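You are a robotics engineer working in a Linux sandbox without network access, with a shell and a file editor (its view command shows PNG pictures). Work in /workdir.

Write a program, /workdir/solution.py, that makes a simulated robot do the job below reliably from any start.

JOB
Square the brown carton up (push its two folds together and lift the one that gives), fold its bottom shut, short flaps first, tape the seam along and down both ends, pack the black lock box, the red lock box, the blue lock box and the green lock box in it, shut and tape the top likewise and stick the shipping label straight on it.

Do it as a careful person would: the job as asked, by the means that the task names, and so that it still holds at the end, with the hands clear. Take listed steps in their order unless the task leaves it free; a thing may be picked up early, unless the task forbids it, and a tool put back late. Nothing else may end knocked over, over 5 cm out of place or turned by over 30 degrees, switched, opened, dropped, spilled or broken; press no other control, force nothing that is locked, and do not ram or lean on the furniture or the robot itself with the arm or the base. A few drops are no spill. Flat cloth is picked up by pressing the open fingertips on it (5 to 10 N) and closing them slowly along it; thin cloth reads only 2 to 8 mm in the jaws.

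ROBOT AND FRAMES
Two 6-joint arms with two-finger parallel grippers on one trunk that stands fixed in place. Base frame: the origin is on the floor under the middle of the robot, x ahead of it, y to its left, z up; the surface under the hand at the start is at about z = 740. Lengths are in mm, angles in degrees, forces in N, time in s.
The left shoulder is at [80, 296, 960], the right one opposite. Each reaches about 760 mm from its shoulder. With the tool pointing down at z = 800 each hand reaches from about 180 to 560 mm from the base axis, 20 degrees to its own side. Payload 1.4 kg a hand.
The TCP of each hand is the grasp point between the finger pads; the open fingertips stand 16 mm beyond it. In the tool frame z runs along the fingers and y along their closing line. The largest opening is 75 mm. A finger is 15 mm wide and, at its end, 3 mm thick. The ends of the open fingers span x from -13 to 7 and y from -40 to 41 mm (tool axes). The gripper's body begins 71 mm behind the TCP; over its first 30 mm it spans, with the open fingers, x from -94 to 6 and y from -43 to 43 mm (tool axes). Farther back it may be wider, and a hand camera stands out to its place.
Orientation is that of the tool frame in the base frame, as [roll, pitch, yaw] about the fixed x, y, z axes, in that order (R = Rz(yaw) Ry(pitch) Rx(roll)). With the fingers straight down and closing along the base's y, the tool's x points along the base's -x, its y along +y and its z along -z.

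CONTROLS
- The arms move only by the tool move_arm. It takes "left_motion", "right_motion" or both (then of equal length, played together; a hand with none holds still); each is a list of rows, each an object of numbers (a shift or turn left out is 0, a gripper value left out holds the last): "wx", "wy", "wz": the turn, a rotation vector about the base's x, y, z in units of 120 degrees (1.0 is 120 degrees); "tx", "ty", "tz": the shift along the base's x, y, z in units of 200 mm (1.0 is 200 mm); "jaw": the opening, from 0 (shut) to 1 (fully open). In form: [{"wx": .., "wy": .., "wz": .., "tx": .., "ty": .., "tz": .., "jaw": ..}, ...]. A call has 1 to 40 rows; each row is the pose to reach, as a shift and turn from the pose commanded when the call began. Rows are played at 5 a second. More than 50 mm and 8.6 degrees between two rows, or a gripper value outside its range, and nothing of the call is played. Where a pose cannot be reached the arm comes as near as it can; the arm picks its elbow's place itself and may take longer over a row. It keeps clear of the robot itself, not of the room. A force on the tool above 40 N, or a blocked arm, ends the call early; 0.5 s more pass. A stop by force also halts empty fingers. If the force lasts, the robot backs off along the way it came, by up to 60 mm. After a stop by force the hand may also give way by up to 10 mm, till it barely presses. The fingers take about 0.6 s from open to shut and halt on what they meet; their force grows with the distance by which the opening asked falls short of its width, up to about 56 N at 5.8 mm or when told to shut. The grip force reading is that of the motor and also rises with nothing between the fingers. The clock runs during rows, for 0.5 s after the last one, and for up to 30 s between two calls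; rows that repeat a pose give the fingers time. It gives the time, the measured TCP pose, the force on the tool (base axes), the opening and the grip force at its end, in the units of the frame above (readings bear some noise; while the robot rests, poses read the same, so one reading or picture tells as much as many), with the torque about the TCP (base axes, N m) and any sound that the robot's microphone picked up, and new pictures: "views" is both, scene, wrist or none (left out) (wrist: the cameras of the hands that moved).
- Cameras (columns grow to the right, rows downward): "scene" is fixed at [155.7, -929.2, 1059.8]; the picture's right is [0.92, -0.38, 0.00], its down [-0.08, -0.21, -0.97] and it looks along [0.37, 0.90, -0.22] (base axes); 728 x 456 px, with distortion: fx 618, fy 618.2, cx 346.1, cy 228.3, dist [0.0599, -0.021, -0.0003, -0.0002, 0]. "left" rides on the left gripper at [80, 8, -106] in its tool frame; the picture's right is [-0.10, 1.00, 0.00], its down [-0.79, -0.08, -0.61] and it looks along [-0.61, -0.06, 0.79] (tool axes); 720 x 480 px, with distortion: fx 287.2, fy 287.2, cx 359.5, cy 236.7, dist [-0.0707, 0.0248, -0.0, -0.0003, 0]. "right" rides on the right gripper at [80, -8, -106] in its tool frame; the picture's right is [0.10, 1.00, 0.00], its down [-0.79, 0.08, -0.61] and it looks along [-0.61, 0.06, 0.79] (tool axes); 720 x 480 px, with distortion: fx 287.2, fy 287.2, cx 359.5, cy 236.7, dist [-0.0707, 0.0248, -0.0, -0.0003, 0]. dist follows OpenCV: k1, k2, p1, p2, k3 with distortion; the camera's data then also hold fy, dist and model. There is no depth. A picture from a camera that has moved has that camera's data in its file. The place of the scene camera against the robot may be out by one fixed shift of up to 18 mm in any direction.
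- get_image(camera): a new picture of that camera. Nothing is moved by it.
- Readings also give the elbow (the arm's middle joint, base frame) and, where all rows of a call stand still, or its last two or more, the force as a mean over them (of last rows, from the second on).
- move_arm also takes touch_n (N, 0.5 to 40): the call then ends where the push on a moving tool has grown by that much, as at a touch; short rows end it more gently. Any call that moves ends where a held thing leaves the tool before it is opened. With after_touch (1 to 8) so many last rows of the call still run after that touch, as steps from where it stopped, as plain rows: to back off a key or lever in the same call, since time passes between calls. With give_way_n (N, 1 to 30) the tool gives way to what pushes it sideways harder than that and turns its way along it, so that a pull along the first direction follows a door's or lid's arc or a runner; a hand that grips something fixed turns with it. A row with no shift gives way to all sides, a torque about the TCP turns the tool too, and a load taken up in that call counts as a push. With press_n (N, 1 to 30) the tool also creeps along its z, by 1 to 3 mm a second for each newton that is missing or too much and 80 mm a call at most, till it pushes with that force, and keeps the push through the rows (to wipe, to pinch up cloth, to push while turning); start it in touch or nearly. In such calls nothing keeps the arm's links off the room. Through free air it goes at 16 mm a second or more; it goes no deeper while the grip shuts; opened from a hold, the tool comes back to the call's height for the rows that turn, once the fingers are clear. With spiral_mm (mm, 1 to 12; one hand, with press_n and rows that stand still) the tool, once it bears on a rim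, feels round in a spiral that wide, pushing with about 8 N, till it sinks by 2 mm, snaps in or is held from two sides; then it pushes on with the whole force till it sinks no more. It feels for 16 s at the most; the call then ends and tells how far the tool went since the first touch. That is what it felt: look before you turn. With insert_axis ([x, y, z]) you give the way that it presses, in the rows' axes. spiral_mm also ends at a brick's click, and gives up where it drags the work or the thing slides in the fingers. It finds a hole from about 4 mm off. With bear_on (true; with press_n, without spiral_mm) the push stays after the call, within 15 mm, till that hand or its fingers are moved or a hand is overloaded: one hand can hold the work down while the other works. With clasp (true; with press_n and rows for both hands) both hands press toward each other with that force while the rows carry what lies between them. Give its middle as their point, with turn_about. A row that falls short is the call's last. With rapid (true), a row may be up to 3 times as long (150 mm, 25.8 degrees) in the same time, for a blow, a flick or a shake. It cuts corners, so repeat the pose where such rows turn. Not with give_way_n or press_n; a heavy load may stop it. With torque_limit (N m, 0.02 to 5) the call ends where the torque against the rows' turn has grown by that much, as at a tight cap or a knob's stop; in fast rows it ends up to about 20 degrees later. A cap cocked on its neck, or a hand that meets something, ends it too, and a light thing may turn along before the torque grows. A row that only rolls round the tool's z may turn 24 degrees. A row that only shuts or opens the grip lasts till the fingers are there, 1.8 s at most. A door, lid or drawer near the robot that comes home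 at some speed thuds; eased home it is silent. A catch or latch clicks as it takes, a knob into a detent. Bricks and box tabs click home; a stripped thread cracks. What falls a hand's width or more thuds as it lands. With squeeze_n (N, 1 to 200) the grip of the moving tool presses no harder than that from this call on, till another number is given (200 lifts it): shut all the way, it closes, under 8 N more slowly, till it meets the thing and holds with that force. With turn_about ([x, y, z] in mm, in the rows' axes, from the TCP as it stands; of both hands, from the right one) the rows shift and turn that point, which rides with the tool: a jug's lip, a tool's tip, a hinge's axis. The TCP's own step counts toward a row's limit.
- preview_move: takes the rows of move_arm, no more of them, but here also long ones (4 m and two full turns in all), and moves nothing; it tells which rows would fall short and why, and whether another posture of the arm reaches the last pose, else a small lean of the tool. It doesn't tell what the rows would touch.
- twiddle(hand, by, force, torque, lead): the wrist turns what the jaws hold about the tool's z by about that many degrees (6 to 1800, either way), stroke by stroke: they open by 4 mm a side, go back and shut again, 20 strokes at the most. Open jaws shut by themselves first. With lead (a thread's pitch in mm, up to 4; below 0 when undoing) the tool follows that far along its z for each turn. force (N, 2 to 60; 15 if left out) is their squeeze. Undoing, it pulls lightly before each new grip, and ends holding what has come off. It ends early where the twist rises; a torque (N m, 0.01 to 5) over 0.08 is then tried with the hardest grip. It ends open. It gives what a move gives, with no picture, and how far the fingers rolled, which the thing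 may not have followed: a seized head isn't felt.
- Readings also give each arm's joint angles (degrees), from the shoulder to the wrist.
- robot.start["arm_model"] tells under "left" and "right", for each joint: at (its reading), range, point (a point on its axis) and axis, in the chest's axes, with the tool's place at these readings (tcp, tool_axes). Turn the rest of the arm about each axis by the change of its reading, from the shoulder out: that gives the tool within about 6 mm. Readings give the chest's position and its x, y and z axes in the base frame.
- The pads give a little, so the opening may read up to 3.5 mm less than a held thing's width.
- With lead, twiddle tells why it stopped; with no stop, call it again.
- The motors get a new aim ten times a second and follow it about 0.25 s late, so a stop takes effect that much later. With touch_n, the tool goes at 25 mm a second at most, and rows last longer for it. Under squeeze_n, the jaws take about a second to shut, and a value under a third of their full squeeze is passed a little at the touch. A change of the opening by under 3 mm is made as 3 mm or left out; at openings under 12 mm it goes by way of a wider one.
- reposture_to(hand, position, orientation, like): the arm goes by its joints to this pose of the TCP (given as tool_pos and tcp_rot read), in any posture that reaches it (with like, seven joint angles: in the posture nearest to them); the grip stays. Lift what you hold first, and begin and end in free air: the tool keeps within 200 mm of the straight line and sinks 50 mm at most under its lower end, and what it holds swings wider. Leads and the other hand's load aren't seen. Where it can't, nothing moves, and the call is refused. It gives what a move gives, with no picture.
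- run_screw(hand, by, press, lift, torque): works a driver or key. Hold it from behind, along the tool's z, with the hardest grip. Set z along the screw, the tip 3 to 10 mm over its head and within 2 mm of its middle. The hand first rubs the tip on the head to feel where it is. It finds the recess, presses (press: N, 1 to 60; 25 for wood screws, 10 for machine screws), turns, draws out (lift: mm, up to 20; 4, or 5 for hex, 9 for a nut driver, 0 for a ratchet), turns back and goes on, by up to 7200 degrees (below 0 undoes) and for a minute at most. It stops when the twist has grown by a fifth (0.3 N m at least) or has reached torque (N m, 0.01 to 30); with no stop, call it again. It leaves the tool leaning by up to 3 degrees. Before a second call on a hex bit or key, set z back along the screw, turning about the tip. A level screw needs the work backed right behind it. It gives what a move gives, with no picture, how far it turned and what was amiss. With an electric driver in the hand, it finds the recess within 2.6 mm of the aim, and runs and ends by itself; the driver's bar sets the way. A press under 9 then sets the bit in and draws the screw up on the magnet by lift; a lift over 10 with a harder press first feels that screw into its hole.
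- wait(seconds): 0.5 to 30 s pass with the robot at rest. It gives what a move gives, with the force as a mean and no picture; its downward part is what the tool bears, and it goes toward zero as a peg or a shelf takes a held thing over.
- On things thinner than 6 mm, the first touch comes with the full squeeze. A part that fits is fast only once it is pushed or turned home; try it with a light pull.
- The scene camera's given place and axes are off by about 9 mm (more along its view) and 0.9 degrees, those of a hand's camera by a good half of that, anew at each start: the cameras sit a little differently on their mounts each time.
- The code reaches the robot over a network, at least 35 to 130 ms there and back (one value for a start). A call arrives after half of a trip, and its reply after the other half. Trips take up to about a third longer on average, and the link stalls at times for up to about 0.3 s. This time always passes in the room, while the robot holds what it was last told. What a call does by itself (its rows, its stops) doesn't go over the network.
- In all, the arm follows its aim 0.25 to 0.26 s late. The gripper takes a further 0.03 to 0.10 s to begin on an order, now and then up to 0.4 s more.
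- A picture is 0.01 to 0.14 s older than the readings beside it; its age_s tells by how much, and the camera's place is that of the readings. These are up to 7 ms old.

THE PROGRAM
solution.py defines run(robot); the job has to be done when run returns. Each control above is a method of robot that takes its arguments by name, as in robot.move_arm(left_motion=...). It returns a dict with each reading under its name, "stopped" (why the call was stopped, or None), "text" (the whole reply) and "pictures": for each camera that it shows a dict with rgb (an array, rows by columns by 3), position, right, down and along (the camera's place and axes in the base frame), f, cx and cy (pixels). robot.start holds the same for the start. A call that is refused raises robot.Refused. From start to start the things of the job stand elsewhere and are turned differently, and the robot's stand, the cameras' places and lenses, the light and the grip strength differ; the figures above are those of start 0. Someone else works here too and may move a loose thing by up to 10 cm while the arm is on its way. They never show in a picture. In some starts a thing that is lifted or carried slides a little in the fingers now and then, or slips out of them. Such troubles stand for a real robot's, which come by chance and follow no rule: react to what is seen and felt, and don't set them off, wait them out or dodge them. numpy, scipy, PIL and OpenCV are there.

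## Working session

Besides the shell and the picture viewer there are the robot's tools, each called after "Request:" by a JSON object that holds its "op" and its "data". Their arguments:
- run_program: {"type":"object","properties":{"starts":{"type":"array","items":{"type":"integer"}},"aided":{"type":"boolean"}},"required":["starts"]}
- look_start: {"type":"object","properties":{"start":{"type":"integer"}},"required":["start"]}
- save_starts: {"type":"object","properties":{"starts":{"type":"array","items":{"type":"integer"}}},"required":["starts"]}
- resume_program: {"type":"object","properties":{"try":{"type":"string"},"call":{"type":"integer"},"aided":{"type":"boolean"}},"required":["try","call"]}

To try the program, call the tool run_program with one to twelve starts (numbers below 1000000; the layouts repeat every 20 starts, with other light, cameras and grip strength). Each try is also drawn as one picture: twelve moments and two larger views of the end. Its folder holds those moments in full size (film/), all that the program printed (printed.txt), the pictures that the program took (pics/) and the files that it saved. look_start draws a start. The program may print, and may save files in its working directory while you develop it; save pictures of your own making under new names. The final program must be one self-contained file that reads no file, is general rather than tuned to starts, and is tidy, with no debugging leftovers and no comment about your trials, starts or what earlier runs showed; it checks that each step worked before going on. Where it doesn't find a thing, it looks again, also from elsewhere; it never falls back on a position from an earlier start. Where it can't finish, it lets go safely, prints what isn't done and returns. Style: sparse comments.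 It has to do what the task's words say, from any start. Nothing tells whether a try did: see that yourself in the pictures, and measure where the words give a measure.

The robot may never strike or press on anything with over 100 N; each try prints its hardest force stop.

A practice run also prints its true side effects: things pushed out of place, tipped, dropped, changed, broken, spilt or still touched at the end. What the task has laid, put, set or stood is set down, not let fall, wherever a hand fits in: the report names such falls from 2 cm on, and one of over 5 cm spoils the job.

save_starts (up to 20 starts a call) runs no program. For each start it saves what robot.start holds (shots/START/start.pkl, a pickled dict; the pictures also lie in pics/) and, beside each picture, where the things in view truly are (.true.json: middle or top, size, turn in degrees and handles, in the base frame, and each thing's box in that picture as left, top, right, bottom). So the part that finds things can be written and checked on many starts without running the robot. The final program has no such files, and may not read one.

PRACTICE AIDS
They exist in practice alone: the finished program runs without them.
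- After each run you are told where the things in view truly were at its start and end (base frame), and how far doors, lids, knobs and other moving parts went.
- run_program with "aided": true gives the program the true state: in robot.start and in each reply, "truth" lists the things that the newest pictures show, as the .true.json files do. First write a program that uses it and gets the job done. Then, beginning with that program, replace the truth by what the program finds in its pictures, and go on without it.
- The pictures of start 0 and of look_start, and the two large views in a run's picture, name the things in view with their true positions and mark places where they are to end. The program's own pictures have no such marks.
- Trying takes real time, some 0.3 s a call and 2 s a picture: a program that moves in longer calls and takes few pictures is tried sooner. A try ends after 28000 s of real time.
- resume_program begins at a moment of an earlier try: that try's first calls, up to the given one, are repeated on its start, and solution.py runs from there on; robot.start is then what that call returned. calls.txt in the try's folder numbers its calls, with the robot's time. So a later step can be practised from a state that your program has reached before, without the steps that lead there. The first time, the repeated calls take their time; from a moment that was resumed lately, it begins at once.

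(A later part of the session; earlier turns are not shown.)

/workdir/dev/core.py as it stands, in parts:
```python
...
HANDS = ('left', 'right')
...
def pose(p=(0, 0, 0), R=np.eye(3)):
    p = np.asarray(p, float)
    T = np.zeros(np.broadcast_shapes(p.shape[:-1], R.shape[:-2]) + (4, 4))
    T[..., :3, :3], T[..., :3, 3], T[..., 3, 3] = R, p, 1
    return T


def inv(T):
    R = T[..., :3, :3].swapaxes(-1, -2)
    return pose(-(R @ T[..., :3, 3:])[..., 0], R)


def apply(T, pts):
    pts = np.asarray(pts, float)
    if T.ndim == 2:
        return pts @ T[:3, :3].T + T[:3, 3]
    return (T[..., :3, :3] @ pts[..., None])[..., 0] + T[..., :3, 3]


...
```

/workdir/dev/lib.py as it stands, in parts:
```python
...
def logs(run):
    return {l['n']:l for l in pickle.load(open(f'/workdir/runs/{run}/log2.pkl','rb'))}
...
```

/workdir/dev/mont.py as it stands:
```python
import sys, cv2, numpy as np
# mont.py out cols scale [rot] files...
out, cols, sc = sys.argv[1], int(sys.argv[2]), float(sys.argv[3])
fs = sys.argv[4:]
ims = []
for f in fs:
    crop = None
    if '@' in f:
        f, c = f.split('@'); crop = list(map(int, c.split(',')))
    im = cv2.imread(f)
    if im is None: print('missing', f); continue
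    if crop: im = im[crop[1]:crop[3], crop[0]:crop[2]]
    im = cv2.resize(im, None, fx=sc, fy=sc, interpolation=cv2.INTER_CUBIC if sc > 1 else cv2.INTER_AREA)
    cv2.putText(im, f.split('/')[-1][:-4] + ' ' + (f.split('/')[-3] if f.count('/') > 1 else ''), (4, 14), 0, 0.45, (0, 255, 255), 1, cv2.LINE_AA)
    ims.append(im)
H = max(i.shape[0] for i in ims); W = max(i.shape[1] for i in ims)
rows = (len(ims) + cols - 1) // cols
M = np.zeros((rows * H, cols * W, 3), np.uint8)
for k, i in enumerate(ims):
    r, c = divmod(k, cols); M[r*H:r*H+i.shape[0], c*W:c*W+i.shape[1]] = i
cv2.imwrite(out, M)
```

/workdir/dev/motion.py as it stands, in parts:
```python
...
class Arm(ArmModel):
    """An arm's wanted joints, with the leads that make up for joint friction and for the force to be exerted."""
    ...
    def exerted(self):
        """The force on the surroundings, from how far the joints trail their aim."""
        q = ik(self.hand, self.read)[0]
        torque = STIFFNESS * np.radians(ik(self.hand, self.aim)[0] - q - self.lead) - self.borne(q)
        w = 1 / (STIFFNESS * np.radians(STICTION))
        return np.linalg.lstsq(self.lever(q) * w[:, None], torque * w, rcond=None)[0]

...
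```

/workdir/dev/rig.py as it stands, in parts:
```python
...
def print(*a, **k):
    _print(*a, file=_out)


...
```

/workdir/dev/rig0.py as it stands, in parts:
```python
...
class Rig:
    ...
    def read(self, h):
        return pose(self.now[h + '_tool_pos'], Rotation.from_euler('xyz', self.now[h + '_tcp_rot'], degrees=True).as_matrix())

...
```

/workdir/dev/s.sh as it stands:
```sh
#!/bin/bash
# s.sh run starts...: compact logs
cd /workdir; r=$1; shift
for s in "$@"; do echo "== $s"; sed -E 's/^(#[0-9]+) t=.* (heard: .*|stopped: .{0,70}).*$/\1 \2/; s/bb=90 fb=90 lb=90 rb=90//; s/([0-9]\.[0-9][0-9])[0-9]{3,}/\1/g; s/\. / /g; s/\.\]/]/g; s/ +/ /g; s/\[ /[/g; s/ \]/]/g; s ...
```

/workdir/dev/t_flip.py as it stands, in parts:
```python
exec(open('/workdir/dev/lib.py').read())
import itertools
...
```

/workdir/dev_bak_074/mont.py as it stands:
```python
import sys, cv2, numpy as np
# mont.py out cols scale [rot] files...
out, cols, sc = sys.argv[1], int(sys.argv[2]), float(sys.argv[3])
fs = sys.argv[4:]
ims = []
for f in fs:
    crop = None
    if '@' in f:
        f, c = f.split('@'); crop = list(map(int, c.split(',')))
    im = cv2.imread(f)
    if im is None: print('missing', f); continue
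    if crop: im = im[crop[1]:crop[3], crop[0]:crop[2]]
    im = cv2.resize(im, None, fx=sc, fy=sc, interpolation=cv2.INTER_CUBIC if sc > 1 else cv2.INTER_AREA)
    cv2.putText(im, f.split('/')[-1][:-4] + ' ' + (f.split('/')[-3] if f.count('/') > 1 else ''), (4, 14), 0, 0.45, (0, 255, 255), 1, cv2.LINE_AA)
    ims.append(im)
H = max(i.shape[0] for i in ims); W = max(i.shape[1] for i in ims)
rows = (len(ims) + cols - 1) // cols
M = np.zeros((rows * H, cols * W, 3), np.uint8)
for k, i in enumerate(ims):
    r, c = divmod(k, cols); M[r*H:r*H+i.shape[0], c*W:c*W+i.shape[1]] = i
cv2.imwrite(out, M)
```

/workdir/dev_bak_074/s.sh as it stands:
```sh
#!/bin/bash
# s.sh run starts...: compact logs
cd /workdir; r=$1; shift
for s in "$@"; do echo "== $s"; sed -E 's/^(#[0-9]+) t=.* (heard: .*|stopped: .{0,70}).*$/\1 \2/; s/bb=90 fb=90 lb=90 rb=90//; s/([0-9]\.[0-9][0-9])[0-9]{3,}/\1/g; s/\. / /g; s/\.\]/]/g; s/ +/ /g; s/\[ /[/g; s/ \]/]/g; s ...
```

```bash
cd /workdir; cat dev/e53.py; cat dev/show.sh dev/dr.sh; G="." W=170 T=70 dev/s.sh 082 8 | head -70
```

```text
SRC = (None, None)


def main(g):
    g.do(0, 4)
    g.ready_gun()
    g.fetch_gun()
    rng = np.random.default_rng(int(abs(g.gun[0, 3] * 100 + g.carton[1, 3] * 10)))
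    seam = g.carton @ pose((TALL / 2 + 2) * Z, turn(Z, 90))
    path = g.route('right', gun_on(seam, -160, -55, 0) @ g.grip)
    share = rng.uniform(.25, .8)
    g.play({'right': path[:int(len(path) * share)]})
    print('DROP', share, g.right.now[:3, 3], (g.right.now @ inv(g.grip))[:3, 3])
    with suppress(Failed):
        g.stay('right', jaw={'right': 40}, hold=3)
    g.stay('right', jaw={'right': 0}, hold=3)
    print('landed', g.known['blue tape gun'])
    with suppress(Failed):
        g.recover()
    g.do(4, 5)
#!/bin/bash
# show.sh run first last: log lines between two call numbers
awk -v a="$2" -v b="$3" '{n=-1} /^#[0-9]+ /{n=substr($1,2)+0} /^ +(MOVED |found |box |gun |label )?[0-9]+ /{n=($1+0>0)?$1+0:$2+0} /^STEP/{n=$(NF-2)+0} n>=0{c=n} c>=a && c<=b {print}' /workdir/runs/$1/out.txt | sed -E 's/([0-9]\.[0-9][0-9])[0-9]{3,}/\1/g; s/\. / /g; s/\.\]/]/g; s/ +/ /g; s/\[ /[/g; s/ \]/]/g; s/[fblr]b=90 //g; s/ stops so far.*//; s/ t=[0-9.]+ \([0-9]+\)//' | grep -E "${G:-.}" | cut -c1-${W:-220}
#!/bin/bash
# dr.sh call code run...: dry runs, two at a time
cd /workdir; n=$1; code=$2; shift; shift
printf '%s\n' "$@" | xargs -P 2 -I{} sh -c "timeout 270 python3 dev/dry.py {} $n \"$code\" > /tmp/dry_{}.txt 2>&1"
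for r in "$@"; do echo == $r; sed -E 's/([0-9]\.[0-9])[0-9]{4,}/\1/g; s/ +/ /g; s/\[ /[/g; s/\. / /g' /tmp/dry_$r.txt | grep -v "^resumed\|^walls\|in hand" | cut -c1-${W:-150}; done
== 8
STEP 0 looking the table over 0 0.0 0
gauge -0.08 [0.9 1.5] left over 4.23
STEP 1 making room 17 81.1 28
work [410 -125 39] 100.0 59.72
move blue left 29.29 0 [410 165 -100]
 found 19 blue [492.2 43.8 -3.5] [(1.0, 260)] err [-0.8 -1.6 -0.5] 
 close [-0.1 0 0.2] 1.0 260
 in hand blue [3.3 -0.3 -1.9] [0.2 -0.7 0.2] 1.0 170
 box 22 blue 55.0 ('err', array([1.2, -2 , 0.8]), -0.5, 1) F [0.3 -0.2 0.3]
 in hand blue [1.5 -0 -6.4] [0.7 -0.8 0.7] 0.95 166
 box 23 blue 54.8 ('err', array([0.8, -2.2, 0.3]), 0.7, 1) F [-0.3 -0.3 1]
 found 27 blue [409.8 168.1 -100.6] [(1.0, 260)] err [0.6 -0.5 0.5] 
STEP 2 squaring the carton up 27 105.4 29
square [353.2 -144.6 28.3] [] [(15.0, 136)] -999
square [457.9 -96.4 8.3] [(15.575, 33)] [(15.0, 136)] 49.575
square [445.9 -96.4 8.3] [(15.575, 33)] [(15.0, 136)] 49.575
clear []
 found 28 flat [353.2 -145.2 28.5] [(0.98, 1870)] err [-1.6 0.2 0.6] 
drag [353.2 -145.2 28.5] [457.9 -96.4 8.3] right 15.0 120 0 0 -75
 MOVED 34 flat [81 27 0] -5 0
 found 38 flat [434.8 -118.7 23.8] [(0.97, 2369)] err [-3 -1.3 -0.1] 
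square [434.8 -118.7 23.8] [(15.575, 33)] [(15.0, 136)] 47.30
 TIGHT left 38 18 -17.0
Trouble with squaring the carton up: no free way for the left hand to [296 -160 832]
TROUBLE at 38
STEP 2 squaring the carton up 44 141.4 31
square [434.8 -118.7 23.8] [(15.575, 33)] [(15.0, 136)] 47.30
 TIGHT left 44 18 -17.0
Trouble with squaring the carton up: no free way for the left hand to [296 -160 832]
TROUBLE at 44
STEP 2 squaring the carton up 50 150.9 31
square [434.8 -118.7 23.8] [(15.575, 33)] [(15.0, 136)] 47.30
 TIGHT left 50 18 -17.0
Trouble with squaring the carton up: no free way for the left hand to [296 -160 832]
TROUBLE at 50
STEP 2 squaring the carton up 56 160.2 32
square [434.8 -118.7 23.8] [(15.575, 33)] [(15.0, 136)] 47.30
 TIGHT left 56 18 -17.0
Trouble with squaring the carton up: no free way for the left hand to [296 -160 832]
TROUBLE at 56
STEP 2 squaring the carton up 62 169.5 32
square [434.8 -118.7 23.8] [(15.575, 33)] [(15.0, 136)] 47.30
 TIGHT left 62 18 -17.0
Trouble with squaring the carton up: no free way for the left hand to [296 -160 832]
TROUBLE at 62
Not done: squaring the carton up, standing it on end, folding and taping the bottom, turning it over, packing the boxes, folding and taping the top, labelling, putting th
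move gun [420 -560 40] -70 0 0 30.0
 stays [-0.9 -4.1 -0.6] 0.84 570
 found 69 gun [440.7 -546.2 4.1] [(0.84, 570)] err [1.5 4.2 0.2] 
 in hand gun [-8 0.1 2.1]
 gun 71 21.8 ('err', array([-0 , 0.6, 1.8]), 0.5, 0) F [0.1 0.5 0.4]
 found 78 gun [422.8 -557 40.5] [(0.98, 1158)] err [-0.4 3.5 -0.4] 
 stays [-0.4 -2.4 0.4] 0.89 722
 found 79 gun [422.8 -557 40.5] [(0.89, 722)] err [-0.4 3.5 -0.4] 
 in hand gun [2.4 0.4 0.7]
 gun 81 21.8 ('err', array([-0.1, 0.1, 1]), 0.4, 0) F [0.2 0.3 -0.2]
Traceback (most recent call last):
 File "solution.py", line 2834, in run
 main(g)
 ~~~~^^^
 File "solution.py", line 2851, in main
 rng = np.random.default_rng(int(abs(g.gun[0, 3] * 100 + g.carton[1, 3] * 10)))
 ~~~~~~~~^^^^^^
TypeError: 'NoneType' object is not subscriptable
```

```bash
cd /workdir; cat dev/e50.py dev/e52.py; sed -n 1,200p dev/rig.py | grep -v "^$" | cut -c1-190 | sed -n '1,60p;150,200p'; cat dev/dry.py
```

```text
SRC = (None, None)


def main(g):
    g.do()


SRC = (None, None)


def main(g):
    g.do(0, 1)
    g.zone = block(place([425, -135, 39]), [-95, -125, 0], [155, 125, 36])
    for colour in COLOURS:
        g.park(*HANDS)
        print('nudged', g.nudge(colour))
    g.park(*HANDS)
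import pickle, time, copy, threading, os
np.set_printoptions(precision=1, suppress=True, linewidth=200, legacy='1.25')
_out = open('out.txt', 'a', buffering=1)
_print = print
LIMIT = [1500]
def _watch():
    while time.process_time() < LIMIT[0]:
        time.sleep(5)
    _print('watchdog', flush=True)
    os._exit(3)
threading.Thread(target=_watch, daemon=True).start()
def print(*a, **k):
    _print(*a, file=_out)
class Dev:
    """Logging and resuming."""
    quiet = False
    def resume(self, src=None, cal=None):
        self.log, self.shots = [], {}
        if src and os.path.exists(f'/workdir/runs/{src}/log2.pkl'):
            self.log = [l for l in pickle.load(open(f'/workdir/runs/{src}/log2.pkl', 'rb')) if l['reply']['time'] <= self.reply['time'] + .01]
            for h in HANDS:
                self.arms[h].__dict__.update(copy.deepcopy(self.log[-1]['arms'][h]))
            self.__dict__.update(copy.deepcopy(self.log[-1].get('memo', {})))
            self.count = self.log[-1]['n']
        elif src:
            old = [l for l in pickle.load(open(f'/workdir/runs/{src}/log.pkl', 'rb')) if l[2]['time'] <= self.reply['time'] + .01]
            self.count = old[-1][0]
            for h in HANDS:
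                arm = self.arms[h]
                arm.aim = old[-1][1][h]
                arm.lead = ik(h, arm.aim)[0] - arm.q
        else:
            self.count = 0
        if cal:
            for h, p in pickle.load(open(f'/workdir/dev/{cal}.pkl', 'rb')).items():
                self.arms[h].par = p
        Body.take(self, self.reply)
        self.blocks.update(FURNITURE)
        self.__dict__.setdefault('known', {}).update({t['name']: t for t in self.reply.get('truth', [])})
        self.t0 = time.time()
        print('resumed', self.count, self.reply['time'])
        return self
    def take(self, reply):
        before = {h: self.arms[h].read for h in HANDS}
        Body.take(self, reply)
        self.count += 1
        for t in reply.get('truth', []):
            was = self.__dict__.setdefault('known', {}).get(t['name'])
            if was and 'pivot' not in t and 'inside' not in t['name'] and norm(np.subtract(t['centre'], was['centre'])) > 9 and not any(s in t['name'] for s in (str(self.carrying), 'label' *
                print('   MOVED', self.count, t['name'], np.subtract(t['centre'], was['centre']), round(wrap(t.get('yaw', 0) - was.get('yaw', 0))), t.get('tilt'))
        self.__dict__.setdefault('known', {}).update({t['name']: t for t in reply.get('truth', [])})
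        extra = [k + ': ' + str(v) for k, v in reply.items() if v and not any(s in k for s in (
            'tool_pos', 'tcp_rot', 'force', 'torque', 'width', 'joint', 'elbow', 'chest', 'text', 'time', 'truth', 'pictures'))]
        s = f"#{self.count} t={reply['time']} ({time.time() - self.t0:.0f})"
        for h, a in self.arms.items():
            if apart(before[h], a.read)[0] > .25 or np.any(a.push):
                p = apply(a.now, a.point)
                s += f" | {h[0]} {p} err {p - apply(a.goal, a.point)} F {a.exerted()} w {a.width}"
        if not self.quiet or extra:
            print(s, *extra)
        at = lambda K, F: np.r_[(inv(K) @ F)[:2, 3], wrap(bearing((inv(K) @ F)[:3, 0]) - 90, 180)]
        K = K is not None and (K if K[:3, 0] @ self.carton[:3, 0] > 0 else K @ pose(R=turn(Z, 180)))
        for c in self.packed:
            t = T.get(c + ' lock box')
            print('   packed', c, at(self.carton, self.boxes[c]), 'true', t and K is not False and (at(K, place([*t['centre'][:2], t['yaw']])), t['centre'][2], t['tilt']))
    def wall_angle(self):
        return 180 - self.truth()['back wall']['now']
def run(robot):
    g = Rig(robot).resume(*SRC)
    try:
        main(g)
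    except Failed as e:
        print('FAILED', e)
    except Exception:
        import traceback
        print(traceback.format_exc())
    finally:
        g.save()
# dry run against a perfect robot and perfect sight: dry.py run call [experiment code]
import os, sys
os.makedirs('/tmp/dry%d' % os.getpid(), exist_ok=True); os.chdir('/tmp/dry%d' % os.getpid())
open('out.txt','w').close()
exec(open('/workdir/solution.py').read())
src, n0 = sys.argv[1], int(sys.argv[2])
class Fake:
    Refused = Exception
    def __init__(s):
        l = [l for l in pickle.load(open(f'/workdir/runs/{src}/log2.pkl','rb')) if l['n']==n0][0]; s.start = dict(l['reply']); s.r = dict(s.start)
    def move_arm(s, **a):
        r = dict(s.r); r.pop('pictures', None); r['truth'] = []
        for h in HANDS:
            if h+'_motion' in a:
                T = fk(h, g.arms[h].q)
                r[h+'_tool_pos'] = list(T[:3,3]); r[h+'_tcp_rot'] = list(Rotation.from_matrix(T[:3,:3]).as_euler('xyz', degrees=True))
                n = len(a[h+'_motion']); j = a[h+'_motion'][-1].get('jaw')
                if j is not None: r[h+'_gripper_width'] = 75*j or {20: 55, 200: 22, 15: 22}.get(a.get('squeeze_n'), 3 * ('squeeze_n' in a))
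        r['time'] = round(r['time']+n*.2+.6,1); r['stopped']=None; r['heard']='rip' if g.carrying=='gun' else None
        s.r = r
        return r
class V:
    T = pose(); hide = lambda *a: 0; hand = 'right'
Seeing.seen = lambda s, *a: [V()]
def _find(self, name, target, spot, views=(), hands=HANDS, far=330., wide=None):
    if not views: self.watch(target, hands, far)
    if name == 'carton':
        K = self.carton; return np.array([*K[:2, 3], bearing(K[:3, 1]) - 90, 0, *self.flaps.values()])
    if name == 'label' and self.carrying: return pose()
    if name == 'label' and self.labelled: return placing(self.label_place())
    if name == "tape gun": return self.gun
    return placing({'flat carton': self.flat, 'tape gun': self.gun, 'label': self.label}.get(name, self.boxes.get(name.split()[0])))
Seeing.find = _find
Shape.fit = lambda s, v, p: (np.array(p, float), 1, 1000 - abs(p[3]))
Shape.carried = lambda s, v, F, *a: (F, 1, 1000)
Shape.fits = []
Rig.wall_angle = lambda s: 0
Shape.spot = lambda s, v, p, *a: p; View.hide = Rig.show_packed = Rig.show_label = Rig.state = Rig.against = Rig.show_box = Rig.show_gun = Rig.frame = Rig.survey = lambda *a: None
Rig.inspect_carton = Rig.find_carton = Seeing.find_carton; Shape.stays = lambda *a: True
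g = Rig(Fake()).resume(src)
g.__dict__.setdefault('home', g.gun); g.__dict__.pop('seen', 0)
try: exec(sys.argv[3]) if len(sys.argv) > 3 else main(g)
except Failed as e: print('FAILED', e)
except Exception as e:
    import traceback; print(traceback.format_exc()[-900:])
_print(''.join(l for l in open('out.txt') if l[0] != '#')[-int(os.environ.get('N', 6000)):], 'end', g.reply['time'], round(time.process_time()), flush=True)
os._exit(0)
```

```bash
cd /workdir; G="STEP|square|drag|move|nudge|clear|Trouble|stand|lay|MOVED.*(flat|carton)|found.* flat|pin|walls" W=150 T=90 dev/s.sh 082 11 | head -90
```

```text
== 11
STEP 0 looking the table over 0 0.0 0
STEP 1 making room 17 80.0 30
move blue left 27.95 0 [585 240 180]
move black right 27.75 0 [610 -210 20]
STEP 2 squaring the carton up 37 130.1 34
square [377.1 -213.7 -53.3] [(15.575, 33)] [] -999
square [458.2 -75.8 -33.3] [(15.575, 33)] [(14.25, 137)] 49.74
square [446.2 -75.8 -33.3] [(15.575, 33)] [(14.16, 61)] 49.075
clear ['black']
nudge black [612 -212.3 20] 17 [(27.0, 'right', array([617.4, -221.9, 44.1]))]
move black right 8.48 0 [660 140 40]
 found 55 flat [376.9 -214 -53.1] [(0.88, 1931)] err [-1.4 -1.7 0.8] 
drag [376.9 -214 -53.1] [458.2 -75.8 -33.3] right 15.0 100 0 0 -75
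 MOVED 61 flat [86 127 0] 16 0
 found 64 flat [463.5 -85.1 -37.8] [(0.96, 2041)] err [-0.5 -0.1 0.1] 
square [463.5 -85.1 -37.8] [(15.575, 33)] [(14.25, 112)] 49.075
 found 65 flat [461.4 -84.2 -36.5] [(0.9, 1108)] err [-2.6 0.8 1.4] 
pin 4.5 0.3 3.1 [-114.7 37.5 3.4]
walls [430.5 -108.1 -40.4 -28.7 0 1.8 2 0] 0.41 487.13 2.0
 found 81 flat [464.4 -85.3 -38.3] [(0.97, 1917)] err [-0.6 0.7 0.6] 
square [464.4 -85.3 -38.3] [(15.575, 33)] [(14.25, 112)] 49.075
 found 82 flat [466.3 -89.1 -38.3] [(0.95, 1168)] err [1.3 -3.1 0.5] 
pin 3.5 0.5 3.0 [-116.5 36.9 3.5]
walls [489.4 -62 -40.2 27.8 0 3.7 -10.2 -4.1] 0.39 649.20 2.0
 found 98 flat [467.8 -87.2 -39.7] [(0.98, 1897)] err [-0.2 0.8 0.2] 
square [467.8 -87.2 -39.7] [(15.575, 33)] [(14.25, 112)] 49.24
 found 99 flat [469.3 -91.2 -39.7] [(0.9, 1140)] err [1.3 -3.2 0.2] 
pin 2.5 0.5 2.7 [-114.1 37.2 3.2]
walls [477.1 -82.6 -42.6 10.5 -1.7 1.5 -6.6 -4.1] 0.41 642.37 2.0
 found 115 flat [472.5 -92.9 -41.3] [(0.99, 1924)] err [-0.5 0.1 0.6] 
square [472.5 -92.9 -41.3] [(15.575, 33)] [(14.25, 112)] 49.74
 found 116 flat [474.1 -96 -41.2] [(0.9, 1118)] err [1.1 -3 0.7] 
pin 2.5 0.5 0.5 [-115.8 36.9 1.1]
 found 125 flat [479.2 -95.7 -44.5] [(0.98, 1914)] err [-0.8 1.3 0.3] 
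square [479.2 -95.7 -44.5] [(15.575, 33)] [(14.25, 112)] 49.74
 found 126 flat [480.8 -99.8 -44.6] [(0.9, 1097)] err [0.8 -2.8 0.3] 
pin 3.8 0.3 2.9 [-114.5 38.3 3.1]
walls [491.1 -92.5 -46.6 11.3 0 0.2 -9.1 -3.2] 0.41 627.67 2.0
 found 142 flat [484 -101.3 -45.9] [(0.98, 1826)] err [-0 -0.3 -0] 
square [484 -101.3 -45.9] [(15.575, 33)] [(14.25, 112)] 49.74
 found 143 flat [485.3 -104.5 -45.8] [(0.9, 1082)] err [1.3 -3.5 0] 
pin 2.8 0.3 0.4 [-116.5 37.8 0.7]
 found 152 flat [488.9 -104.5 -48.8] [(0.98, 1892)] err [-1.1 0.5 0.1] 
square [488.9 -104.5 -48.8] [(15.575, 33)] [(14.25, 112)] 49.825
move red left 30.0 0 [510 140 160]
 found 163 flat [489.6 -105.7 -48.5] [(0.88, 1037)] err [-0.4 -0.7 0.4] 
pin 4.1 0.5 3.1 [-115.4 38.3 3.6]
 MOVED 173 flat [0 2 24] 1 11
 MOVED 174 flat [3 -1 -20] 0 3
walls [473.3 -122.2 -60.6 -13.7 0 3 -15.4 -1.6] 0.59 995.94 76.0
 MOVED 181 flat [12 3 -1] 4 0
walls [492.9 -113.1 -58.8 -13.6 -3.4 3.2 -14.7 -3.6] 0.75 1032.29 76.0
walls [503.7 -103.5 -59.5 -11.3 -1.3 0 -13.6 -5.7] 0.73 981.68 78.4
STEP 3 standing it on end 188 542.0 54
stand left (7.8, 0, 45, -90, -20)
 MOVED 193 flat [-38 14 124] -80 91
STEP 4 folding and taping the bottom 215 619.4 65
nudge gun [300.2 -871.5 54.3] 0 []
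Trouble with folding and taping the bottom: the tape gun cannot be moved
STEP 4 folding and taping the bottom 222 638.1 70
nudge gun [300.2 -871.5 54.3] 0 []
Trouble with folding and taping the bottom: the tape gun cannot be moved
STEP 4 folding and taping the bottom 229 656.4 75
nudge gun [300.2 -871.5 54.3] 0 []
Trouble with folding and taping the bottom: the tape gun cannot be moved
STEP 4 folding and taping the bottom 236 674.8 80
nudge gun [300.2 -871.5 54.3] 0 []
Trouble with folding and taping the bottom: the tape gun cannot be moved
STEP 4 folding and taping the bottom 243 693.6 86
nudge gun [300.2 -871.5 54.3] 0 []
Trouble with folding and taping the bottom: the tape gun cannot be moved
Not done: folding and taping the bottom, turning it over, packing the boxes, folding and taping the top, labelling, putting the tape gun back, clearin
```

```bash
cd /workdir; W=210 dev/show.sh 082_start11 71 80; echo; W=210 dev/show.sh 082_start11 169 180; ls runs/082_start11/*.png | sed -n 1,200p | tr '\n' ' ' | sed 's#runs/082_start11/##g' | cut -c1-900
```

```text
 MOVED 173 brown carton [0 2 24] 1 11
 MOVED 174 brown carton [3 -1 -20] 0 3
 K [450.9 -139.2 797.6] yaw -50.6 z [-0.64, 0.77, 0.02] bb=3 rw=47
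walls [473.3 -122.2 -60.6 -13.7 0 3 -15.4 -1.6] 0.59 995.94 76.0
c001_left.png c001_right.png c002_left.png c002_right.png c003_left.png c003_right.png c004_left.png c004_right.png c005_left.png c005_right.png c006_left.png c006_right.png c007_left.png c007_right.png c008_left.png c008_right.png c009_left.png c009_right.png c010_left.png c010_right.png c011_left.png c011_right.png c012_left.png c012_right.png c013_left.png c013_right.png c014_left.png c014_right.png c015_left.png c015_right.png c016_right.png c019_left.png c022_left.png c023_left.png c027_left.png c029_right.png c032_right.png c033_right.png c037_right.png c039_right.png c043_left.png c043_right.png c045_right.png c048_right.png c049_right.png c053_right.png c054_left.png c054_right.png c055_left.png c055_right.png c064_left.png c064_right.png c065_left.png c065_right.png c079_left.png c079_right.png c081_left.png c081_right.png c082_left.png c082_right.png c096_left.png c096_right.pn
```

```bash
cd /workdir; grep -nE "^#(6[5-9]|7[0-9]) |^#(16[3-9]|17[0-6]) |^ +K \[" runs/082_start11/out.txt | sed -E 's/\. / /g; s/ +/ /g; s/\[ /[/g; s/\| l .*\| r/| r/; s/t=[0-9.]+ \([0-9]+\)//' | cut -c1-170 | grep -v "| l" | head -30; python3 dev/mont.py v/m.png 2 0.7 runs/082_start11/c065_right.png runs/082_start11/c079_right.png
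```

```text
47: K [413.7 -148.8 743.1] yaw -43.8 z [-0.75, 0.65, 0.11]
53: K [416 -150.4 743.2] yaw -45.3 z [-0.73, 0.67, 0.11]
59: K [415.7 -147.4 732.5] yaw -54.5 z [-0.67, 0.62, 0.42]
69: K [422.5 -150.8 732.5] yaw -59.2 z [-0.61, 0.67, 0.42]
89: K [450.9 -139.2 797.6] yaw -50.6 z [-0.64, 0.77, 0.02] bb=3 rw=47
95: K [497.1 -98.5 817.9] yaw -60.6 z [-0.49, 0.87, -0.01] rw=78
100: K [497.1 -98.5 817.9] yaw -60.6 z [-0.49, 0.87, -0.01] rw=78
104: K [410.6 -117.5 861 ] yaw -145.2 rw=77
114: K [410.6 -117.5 861 ] yaw -145.2 rw=77
122: K [410.6 -117.5 861 ] yaw -145.2 rw=77
128: K [410.6 -117.5 861 ] yaw -145.2 rw=77
134: K [410.6 -117.5 861 ] yaw -145.2 rw=77
140: K [410.6 -117.5 861 ] yaw -145.2 rw=77
146: K [410.6 -117.5 861 ] yaw -145.2 rw=77
```

View /workdir/v/m.png

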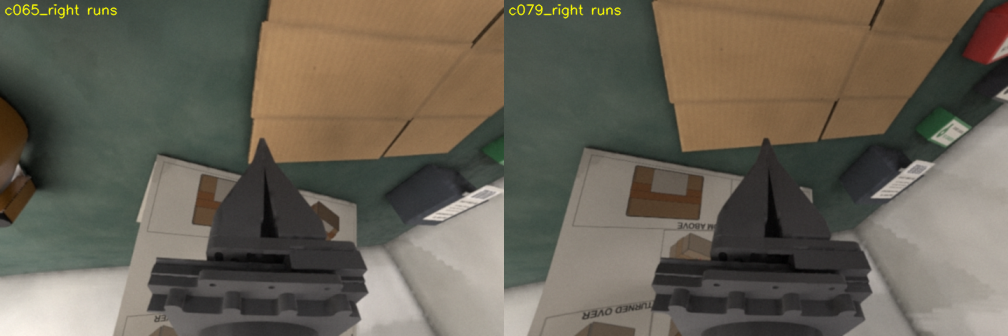

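```bash
cd /workdir; cat > /tmp/a.py <<'E'
exec(open('/workdir/dev/lib.py').read())
import sys
run=sys.argv[1]
L=logs(run)
for a,b in zip(sys.argv[2::2],sys.argv[3::2]):
  for n in range(int(a),int(b)+1):
    l=L[n]; C=l['memo']['flat']
    s=f'{n}'
    for h in HANDS:
        arm=Arm(h,pose()); arm.__dict__.update(l['arms'][h])
        s+=f" | {h[0]} {apply(inv(C),arm.tip)} goal {apply(inv(C),apply(arm.goal,arm.point))} F {arm.exerted()@C[:3,:3]}"
    print(s.replace('  ',' ').replace('  ',' '))
E
python3 /tmp/a.py 082_start11 70 78 168 175
```

```text
70 | l [-136. 39.3 5.2] goal [-136. 40.  4.8] F [-0.2 0.1 -0.1] | r [ 9.2 -269.5 94.1] goal [ 11.2 -269.8 93. ] F [ 0.4 -0. 0.1]
71 | l [-114.5 40.4 5.5] goal [-114. 40.  4.8] F [ 0.9 -0.2 -1. ] | r [ 9.1 -269.6 94. ] goal [ 11.2 -269.8 93. ] F [ 0.4 -0.1 0.3]
72 | l [-114.7 37.5 3.4] goal [-112. 40. 3.] F [ 1.4 0.2 -13.8] | r [ 8.9 -269.8 93.7] goal [ 11.2 -269.8 93. ] F [ 0.4 -0. 0.1]
73 | l [-114.7 37.4 3.5] goal [-112. 40. 3.] F [ 1.6 0.2 -13.9] | r [ 15.4 -271.8 4.2] goal [ 15. -270. 3.] F [ 0.3 1.4 -5.2]
74 | l [-114.7 37.5 3.4] goal [-112. 40. 3.] F [ 1.5 0.2 -13.9] | r [ 11.9 -261.9 4.6] goal [ 15. -264. 3.] F [-0.8 4.2 -5.3]
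75 | l [-114.6 37.5 3.4] goal [-112. 40. 3.] F [ 1.5 0.2 -13.8] | r [ 7.9 -228.3 76.7] goal [ 15. -243.4 73.7] F [ 0. -0.4 1.5]
76 | l [-114.6 37.5 3.4] goal [-112. 40. 3.] F [ 1.5 0.2 -13.8] | r [ 15.9 -180.4 131.7] goal [ 15. -188.6 127.7] F [ 0.4 -0.1 -1.5]
77 | l [-114.7 37.4 3.4] goal [-112. 40. 3.] F [ 1.6 0.2 -13.9] | r [ 13.5 -16.1 99.5] goal [ 15. -11. 100.8] F [-0. 0.5 -1.1]
78 | l [-114.7 37.4 3.5] goal [-112. 40. 3.] F [ 1.6 0.2 -14. ] | r [ 13.5 -15.6 99.6] goal [ 15. -11. 100.8] F [ 0. 0.5 -1.1]
168 | l [-137.3 38.5 5. ] goal [-136. 40.  4.6] F [-0.3 0.1 -0.1] | r [ -3.4 -269.9 91.7] goal [ -2.5 -269.7 93. ] F [ 0. -0.2 1.5]
169 | l [-116.1 40.1 5.6] goal [-114. 40.  4.6] F [ 0.8 -0.1 -1.2] | r [ -3.5 -269.8 91.6] goal [ -2.5 -269.7 93. ] F [ 0. -0.3 1.7]
170 | l [-115.4 38.3 3.6] goal [-112. 40. 3.] F [ 0.9 0.2 -13.2] | r [ -3.5 -269.9 91.5] goal [ -2.5 -269.7 93. ] F [ 0. -0.3 1.8]
171 | l [-115.3 38.4 3.6] goal [-112. 40. 3.] F [ 0.9 0.2 -13.2] | r [ 0.1 -271.5 1.5] goal [ -0. -270. 3.] F [-0.2 -0. 1.8]
172 | l [-115.3 38.4 3.6] goal [-112. 40. 3.] F [ 0.9 0.2 -13.2] | r [ 1.1 -262.2 3.6] goal [ -0. -264. 3.] F [-1.6 3.4 -0.2]
173 | l [-116.3 38.  3.2] goal [-112. 40. 3.] F [ 0.9 0.2 -13.1] | r [ -7.7 -253.7 68.4] goal [ -0. -243.5 73.7] F [-0.7 4.2 2.7]
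174 | l [-116.6 38.2 2.4] goal [-112. 40. 3.] F [ 0.7 0.1 -12.8] | r [ -0.5 -208.9 119.8] goal [ -0. -188.6 127.7] F [-1. 3.4 1.7]
175 | l [-118.9 38.  0.7] goal [-112. 40. 3.] F [ 1.1 0.1 -13.1] | r [ 0.2 -22.6 132.2] goal [ -0. -11. 100.8] F [ 0.6 7. -15.1]
```

```bash
cd /workdir; for r in 078 080 081 082; do for d in runs/${r}_start*; do [ -f $d/out.txt ] && echo "$(basename $d) $(grep -E '^(pin|walls)' $d/out.txt | awk '{ if ($1=="pin") printf " p%s/%s", $2, $4; else printf " w%d", $NF}')"; done; done; sed -n 1,30p dev/lib.py | cut -c1-160
```

```text
078_start100  p4.5/2.7 w91
078_start121  p4.5/2.8 w92
078_start142  p4.5/2.3 w91
078_start163  p4.5/3.0 w91
078_start184  p4.5/2.7 w91
078_start206  p4.5/2.4 w91
080_start13 
080_start206 
081_start227  p4.5/3.3 w91
081_start228  p4.5/-0.0 p5.8/2.1 w91
081_start229  p4.5/2.4 w91
081_start230  p4.5/3.1 w91
081_start231 
081_start232  p4.5/3.1 w91
081_start233  p4.5/2.8 w91
081_start234  p4.5/3.5 w91
081_start235  p4.5/3.1 w91
081_start236  p4.5/2.9 w91
081_start237  p4.5/3.1 w88
081_start239  p4.5/1.9 w91
082_start0  p4.5/2.2 w91
082_start11  p4.5/3.1 w2 p3.5/3.0 w2 p2.5/2.7 w2 p2.5/0.5 p3.8/2.9 w2 p2.8/0.4 p4.1/3.1 w76 w76 w78
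082_start13  p4.5/6.2 p3.5/2.9 w91
082_start14  p4.5/3.3 w91
082_start19  p4.5/0.7 p5.8/1.6 w2 p4.8/-0.1 p6.1/8.0 p5.1/8.5 p4.1/2.9 w78 w81 w129
082_start3  p4.5/3.0 w91
082_start5  p4.5/2.7 w91
082_start8 
import pickle, json, glob, sys, os
exec(open('/workdir/dev/core.py').read()); exec(open('/workdir/dev/vision.py').read()); exec(open('/workdir/dev/sight.py').read())
np.set_printoptions(precision=1, suppress=True, linewidth=200)
def arms_of(par):
    A={h:ArmModel(h) for h in HANDS}
    for h in HANDS: A[h].par=par[h]
    return A
def load_views(f, arms=None):
    out=[]
    for d in pickle.load(open(f,'rb')):
        v=View.__new__(View); v.__dict__.update(d)
        if arms and v.hand: v.T=arms[v.hand].camera(v.read,v.told)
        out.append(v)
    return out
def truth0(s):
    T={}
    for c in ['scene','left','right']:
        for t in json.load(open(f'/workdir/shots/{s%20}/pics/000_{c}.true.json'))['things']: T[t['name']]=t
    return T
def mosaic(views,z,step=1.,lo=(50,-700),hi=(950,560)):
    G=level_grid(z,step,lo,hi); S=[v.sample(G) for v in views]
    I=np.array([np.where(m[...,None],a,np.nan) for a,m in S],np.float32)
    import warnings; warnings.simplefilter('ignore')
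    return np.nan_to_num(np.nanmedian(I,0)).astype(np.uint8), G
exec(open('/workdir/dev/space.py').read()); exec(open('/workdir/dev/motion.py').read())
def shots(run):
    out={}
    for (n,h),d in pickle.load(open(f'/workdir/runs/{run}/shots.pkl','rb')).items():
        f=f'/workdir/runs/{run}/c{n:03d}_{h}.png'
        if not os.path.exists(f): continue
```

```bash
cd /workdir; for r in 077 078 081 082; do for d in runs/${r}_start*; do [ -f $d/out.txt ] && echo "$(basename $d) $(grep -E '^(square|pin)' $d/out.txt | sed -E 's/\[ +/[/; s/ +/ /g' | awk '/^square/{if(!f)f=$2" "$3" "$4; s=$2" "$3" "$4} /^pin/{print f, "->", s; exit}')"; done; done | grep -- "->"; W=200 G="STEP|square|drag|move|nudge|clear|Trouble|stand|lay|MOVED.*(flat|carton)|pin|walls| K " T=90 dev/s.sh 082 19 | sed -n '5,62p' | cut -c1-110
```

```text
077_start100 [418.8 -91.8 -18.3] -> [418.8 -91.8 -18.3]
077_start121 [469.2 -24. 9.3] -> [469.2 -24. 9.3]
077_start142 [382.9 -91.2 0.5] -> [453.1 -95.8 -8.1]
077_start163 [449.5 -10.8 0.4] -> [449.5 -10.8 0.4]
077_start184 [308.4 -86.6 -4.9] -> [454.8 -65.7 6.2]
077_start206 [357.3 -81.8 -0. -> [444.7 -101.4 1.9]
078_start100 [418.9 -91.4 -18.4] -> [418.9 -91.4 -18.4]
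078_start121 [469.4 -23.6 9.3] -> [469.4 -23.6 9.3]
078_start142 [383. -91.1 0.4] -> [441.3 -146.7 -14.5]
078_start163 [449.9 -11. 0.4] -> [449.9 -11. 0.4]
078_start184 [308.5 -85.8 -5. -> [447. -68.3 6.2]
078_start206 [357.7 -82.2 -0.1] -> [452.4 -83.1 -2.
081_start227 [522. -94.1 4.3] -> [522. -94.1 4.3]
081_start228 [353.1 -145.5 28.7] -> [439.6 -114.2 19.5]
081_start229 [350.5 -152.4 27. -> [446.1 -105.5 16.1]
081_start230 [429.3 -65.8 1.3] -> [463.6 -68.6 15.7]
081_start232 [412.2 -36.3 24.2] -> [446.8 -50.2 11.1]
081_start233 [471.7 -133. -12.7] -> [471.7 -133. -12.7]
081_start234 [324.8 -114.7 9.9] -> [449.5 -95.4 7.8]
081_start235 [423.7 -125.9 -5.2] -> [463.9 -110.1 -4.6]
081_start236 [282. -117.5 6.6] -> [455.5 -85. 7.9]
081_start237 [407.9 -90. -2.5] -> [462. -91. -2.1]
081_start239 [326.8 -165.9 -29.4] -> [445.7 -152.7 -51.
082_start0 [418.6 -92.7 -18.4] -> [418.6 -92.7 -18.4]
082_start11 [377.1 -213.7 -53.3] -> [463.5 -85.1 -37.8]
082_start13 [471.4 -134. -12.8] -> [471.4 -134. -12.8]
082_start14 [325.2 -115.6 10. -> [439.8 -96.4 7.6]
082_start19 [327.4 -163. -29.1] -> [445.9 -148.4 -49.5]
082_start3 [449.2 -10.8 0.3] -> [449.2 -10.8 0.3]
082_start5 [382.1 -87.1 13.9] -> [439.7 -86.5 7.5]
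move green right 29.25 0 [460 -385 40]
STEP 2 squaring the carton up 37 127.7 27
square [327.4 -163 -29.1] [] [] -999
square [455.3 -150 -59.1] [(14.775, 97)] [(9.41, 59)] 44.19
square [443.3 -150 -59.1] [(14.775, 105)] [(6.42, 54)] 41.20
clear []
drag [327.1 -165.9 -29.2] [455.3 -150 -59.1] right 15.0 120 0 0 -75
 MOVED 44 flat [116 16 0] -20 0
square [445.9 -148.4 -49.5] [(15.575, 33)] [(11.08, 14)] 46.65
pin 4.5 1.8 0.7 [-118.5 39.8 2.6]
square [447.4 -148.1 -50.2] [(15.575, 33)] [(11.08, 14)] 46.65
pin 5.8 1.8 1.6 [-117.5 39.6 3.4]
 K [390.9 -193.4 732.5] yaw -64.1 z [-0.55, 0.72, 0.42]
walls [424 -162.5 -53 -19.3 0 4.5 2.1 0] 0.20 224.0 2.0
square [455 -147.6 -51.2] [(15.575, 33)] [(11.83, 13)] 47.40
pin 4.8 2.0 -0.1 [-119.9 39.6 1.9]
square [456.2 -148.7 -52.1] [(15.575, 33)] [(11.83, 13)] 47.40
pin 6.1 2.0 8.0 [-113 40.3 10]
square [456.6 -150.3 -52.8] [(15.575, 33)] [(11.53, 13)] 47.11
pin 5.1 1.9 8.5 [-112 40.8 10.3]
square [457.7 -152.3 -53.4] [(15.575, 33)] [(11.18, 13)] 46.76
move green right 29.91 0 [510 -385 40]
pin 4.1 1.6 2.9 [-117.2 40.2 4.6]
 K [425.7 -184.6 800.4] yaw -55.9 z [-0.57, 0.82, 0.04] rw=53
 MOVED 128 flat [-10 -6 4] -3 5
walls [443.5 -171 -56.8 -11.1 -2.4 3.6 -11 -3.3] 0.84 879.04 78.1
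walls [441.8 -171.9 -58.6 -8.3 -1.7 0.3 -10.3 -4.2] 0.84 1060.20 81.2
walls [483 -144.1 -58.2 32.4 -4.7 -0.2 -1.9 -0.5] 0.83 883.90 129.6
 K [441.3 -174.7 818.8] yaw -59.8 z [-0.5, 0.86, -0.0] rw=85
STEP 3 standing it on end 141 399.2 42
stand right (1.0, 0, 45, -90, -20)
 K [441.3 -174.7 818.8] yaw -59.8 z [-0.5, 0.86, -0.0] rw=85
stand right (6.7, 0, 45, -90, -20)
 K [441.3 -174.7 818.8] yaw -59.8 z [-0.5, 0.86, -0.0] rw=85
 MOVED 149 flat [26 38 131] -79 90
 MOVED 150 flat [2 -1 -12] 0 90
 2.9 K [410.2 -172.6 861] yaw -144.2 rw=79
 K [410.2 -172.6 861] yaw -144.2 rw=79
move gun [100 -540 -20] -70 0 0 30.0
 MOVED 170 carton leaflet [9 -3 0] 2 0
 K [410.2 -172.6 861] yaw -144.2 rw=79
STEP 4 folding and taping the bottom 181 507.2 55
nudge gun [309.1 -559.2 69.4] 10 [(40.99, 'right', array([284.9, -537.6, 37.5]))]
move gun [100 -540 -20] -70 0 0 30.0
 K [410.2 -172.6 861] yaw -144.2 rw=79
 K [411.4 -173 861.2] yaw -143.4 rw=79
 MOVED 201 flat [-47 -20 0] 29 90
 201 20 [2.3 -2.1 -0.7] [-2.3 0.8 -0.1] K [363.5 -199.4 860.8] yaw -120.5 lb=5 rw=47
 202 35 [2.4 -1.9 -2.8] [-1.3 1 -0.2] K [364.6 -192.1 860.8] yaw -120.1 z [-0.03, 0.01, 1.0] lb=4 rb=3 rw=36
 MOVED 203 flat [8 -5 0] 4 90
 203 50 [2.3 -1.3 -4.8] [-0.8 1 -0.6] K [370.9 -190.9 860.8] yaw -118.7 z [-0.03, 0.02, 1.0] lb=3 rb=3 rw=26
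 204 70 [2.7 -1.8 -7.5] [-0.6 1.3 -1.4] K [373.9 -192.7 860.8] yaw -117.8 z [-0.03, 0.03, 1.0] bb=-3 fb=-4 lb=
 205 90 [2.8 -1.5 -8.7] [0.6 1.6 -4.3] K [375 -194.3 860.8] yaw -117.5 z [-0.03, 0.03, 1.0] bb=-5 fb=-5 lb=6 r
 206 105 [2.9 -1.8 -10.4] [1.3 1.5 -7.7] K [375.6 -194.7 860.8] yaw -117.5 z [-0.03, 0.04, 1.0] bb=-7 fb=-6 lb
 207 118 [1.8 0.1 -9.8] [2.8 1.4 -12.4] K [375.7 -195.2 860.8] yaw -117.4 z [-0.03, 0.04, 1.0] bb=-8 fb=-6 lb=
 MOVED 208 flat [-6 25 4] 1 93
 MOVED 209 flat [-5 30 43] 2 104
 MOVED 210 flat [-62 58 65] -21 107
```

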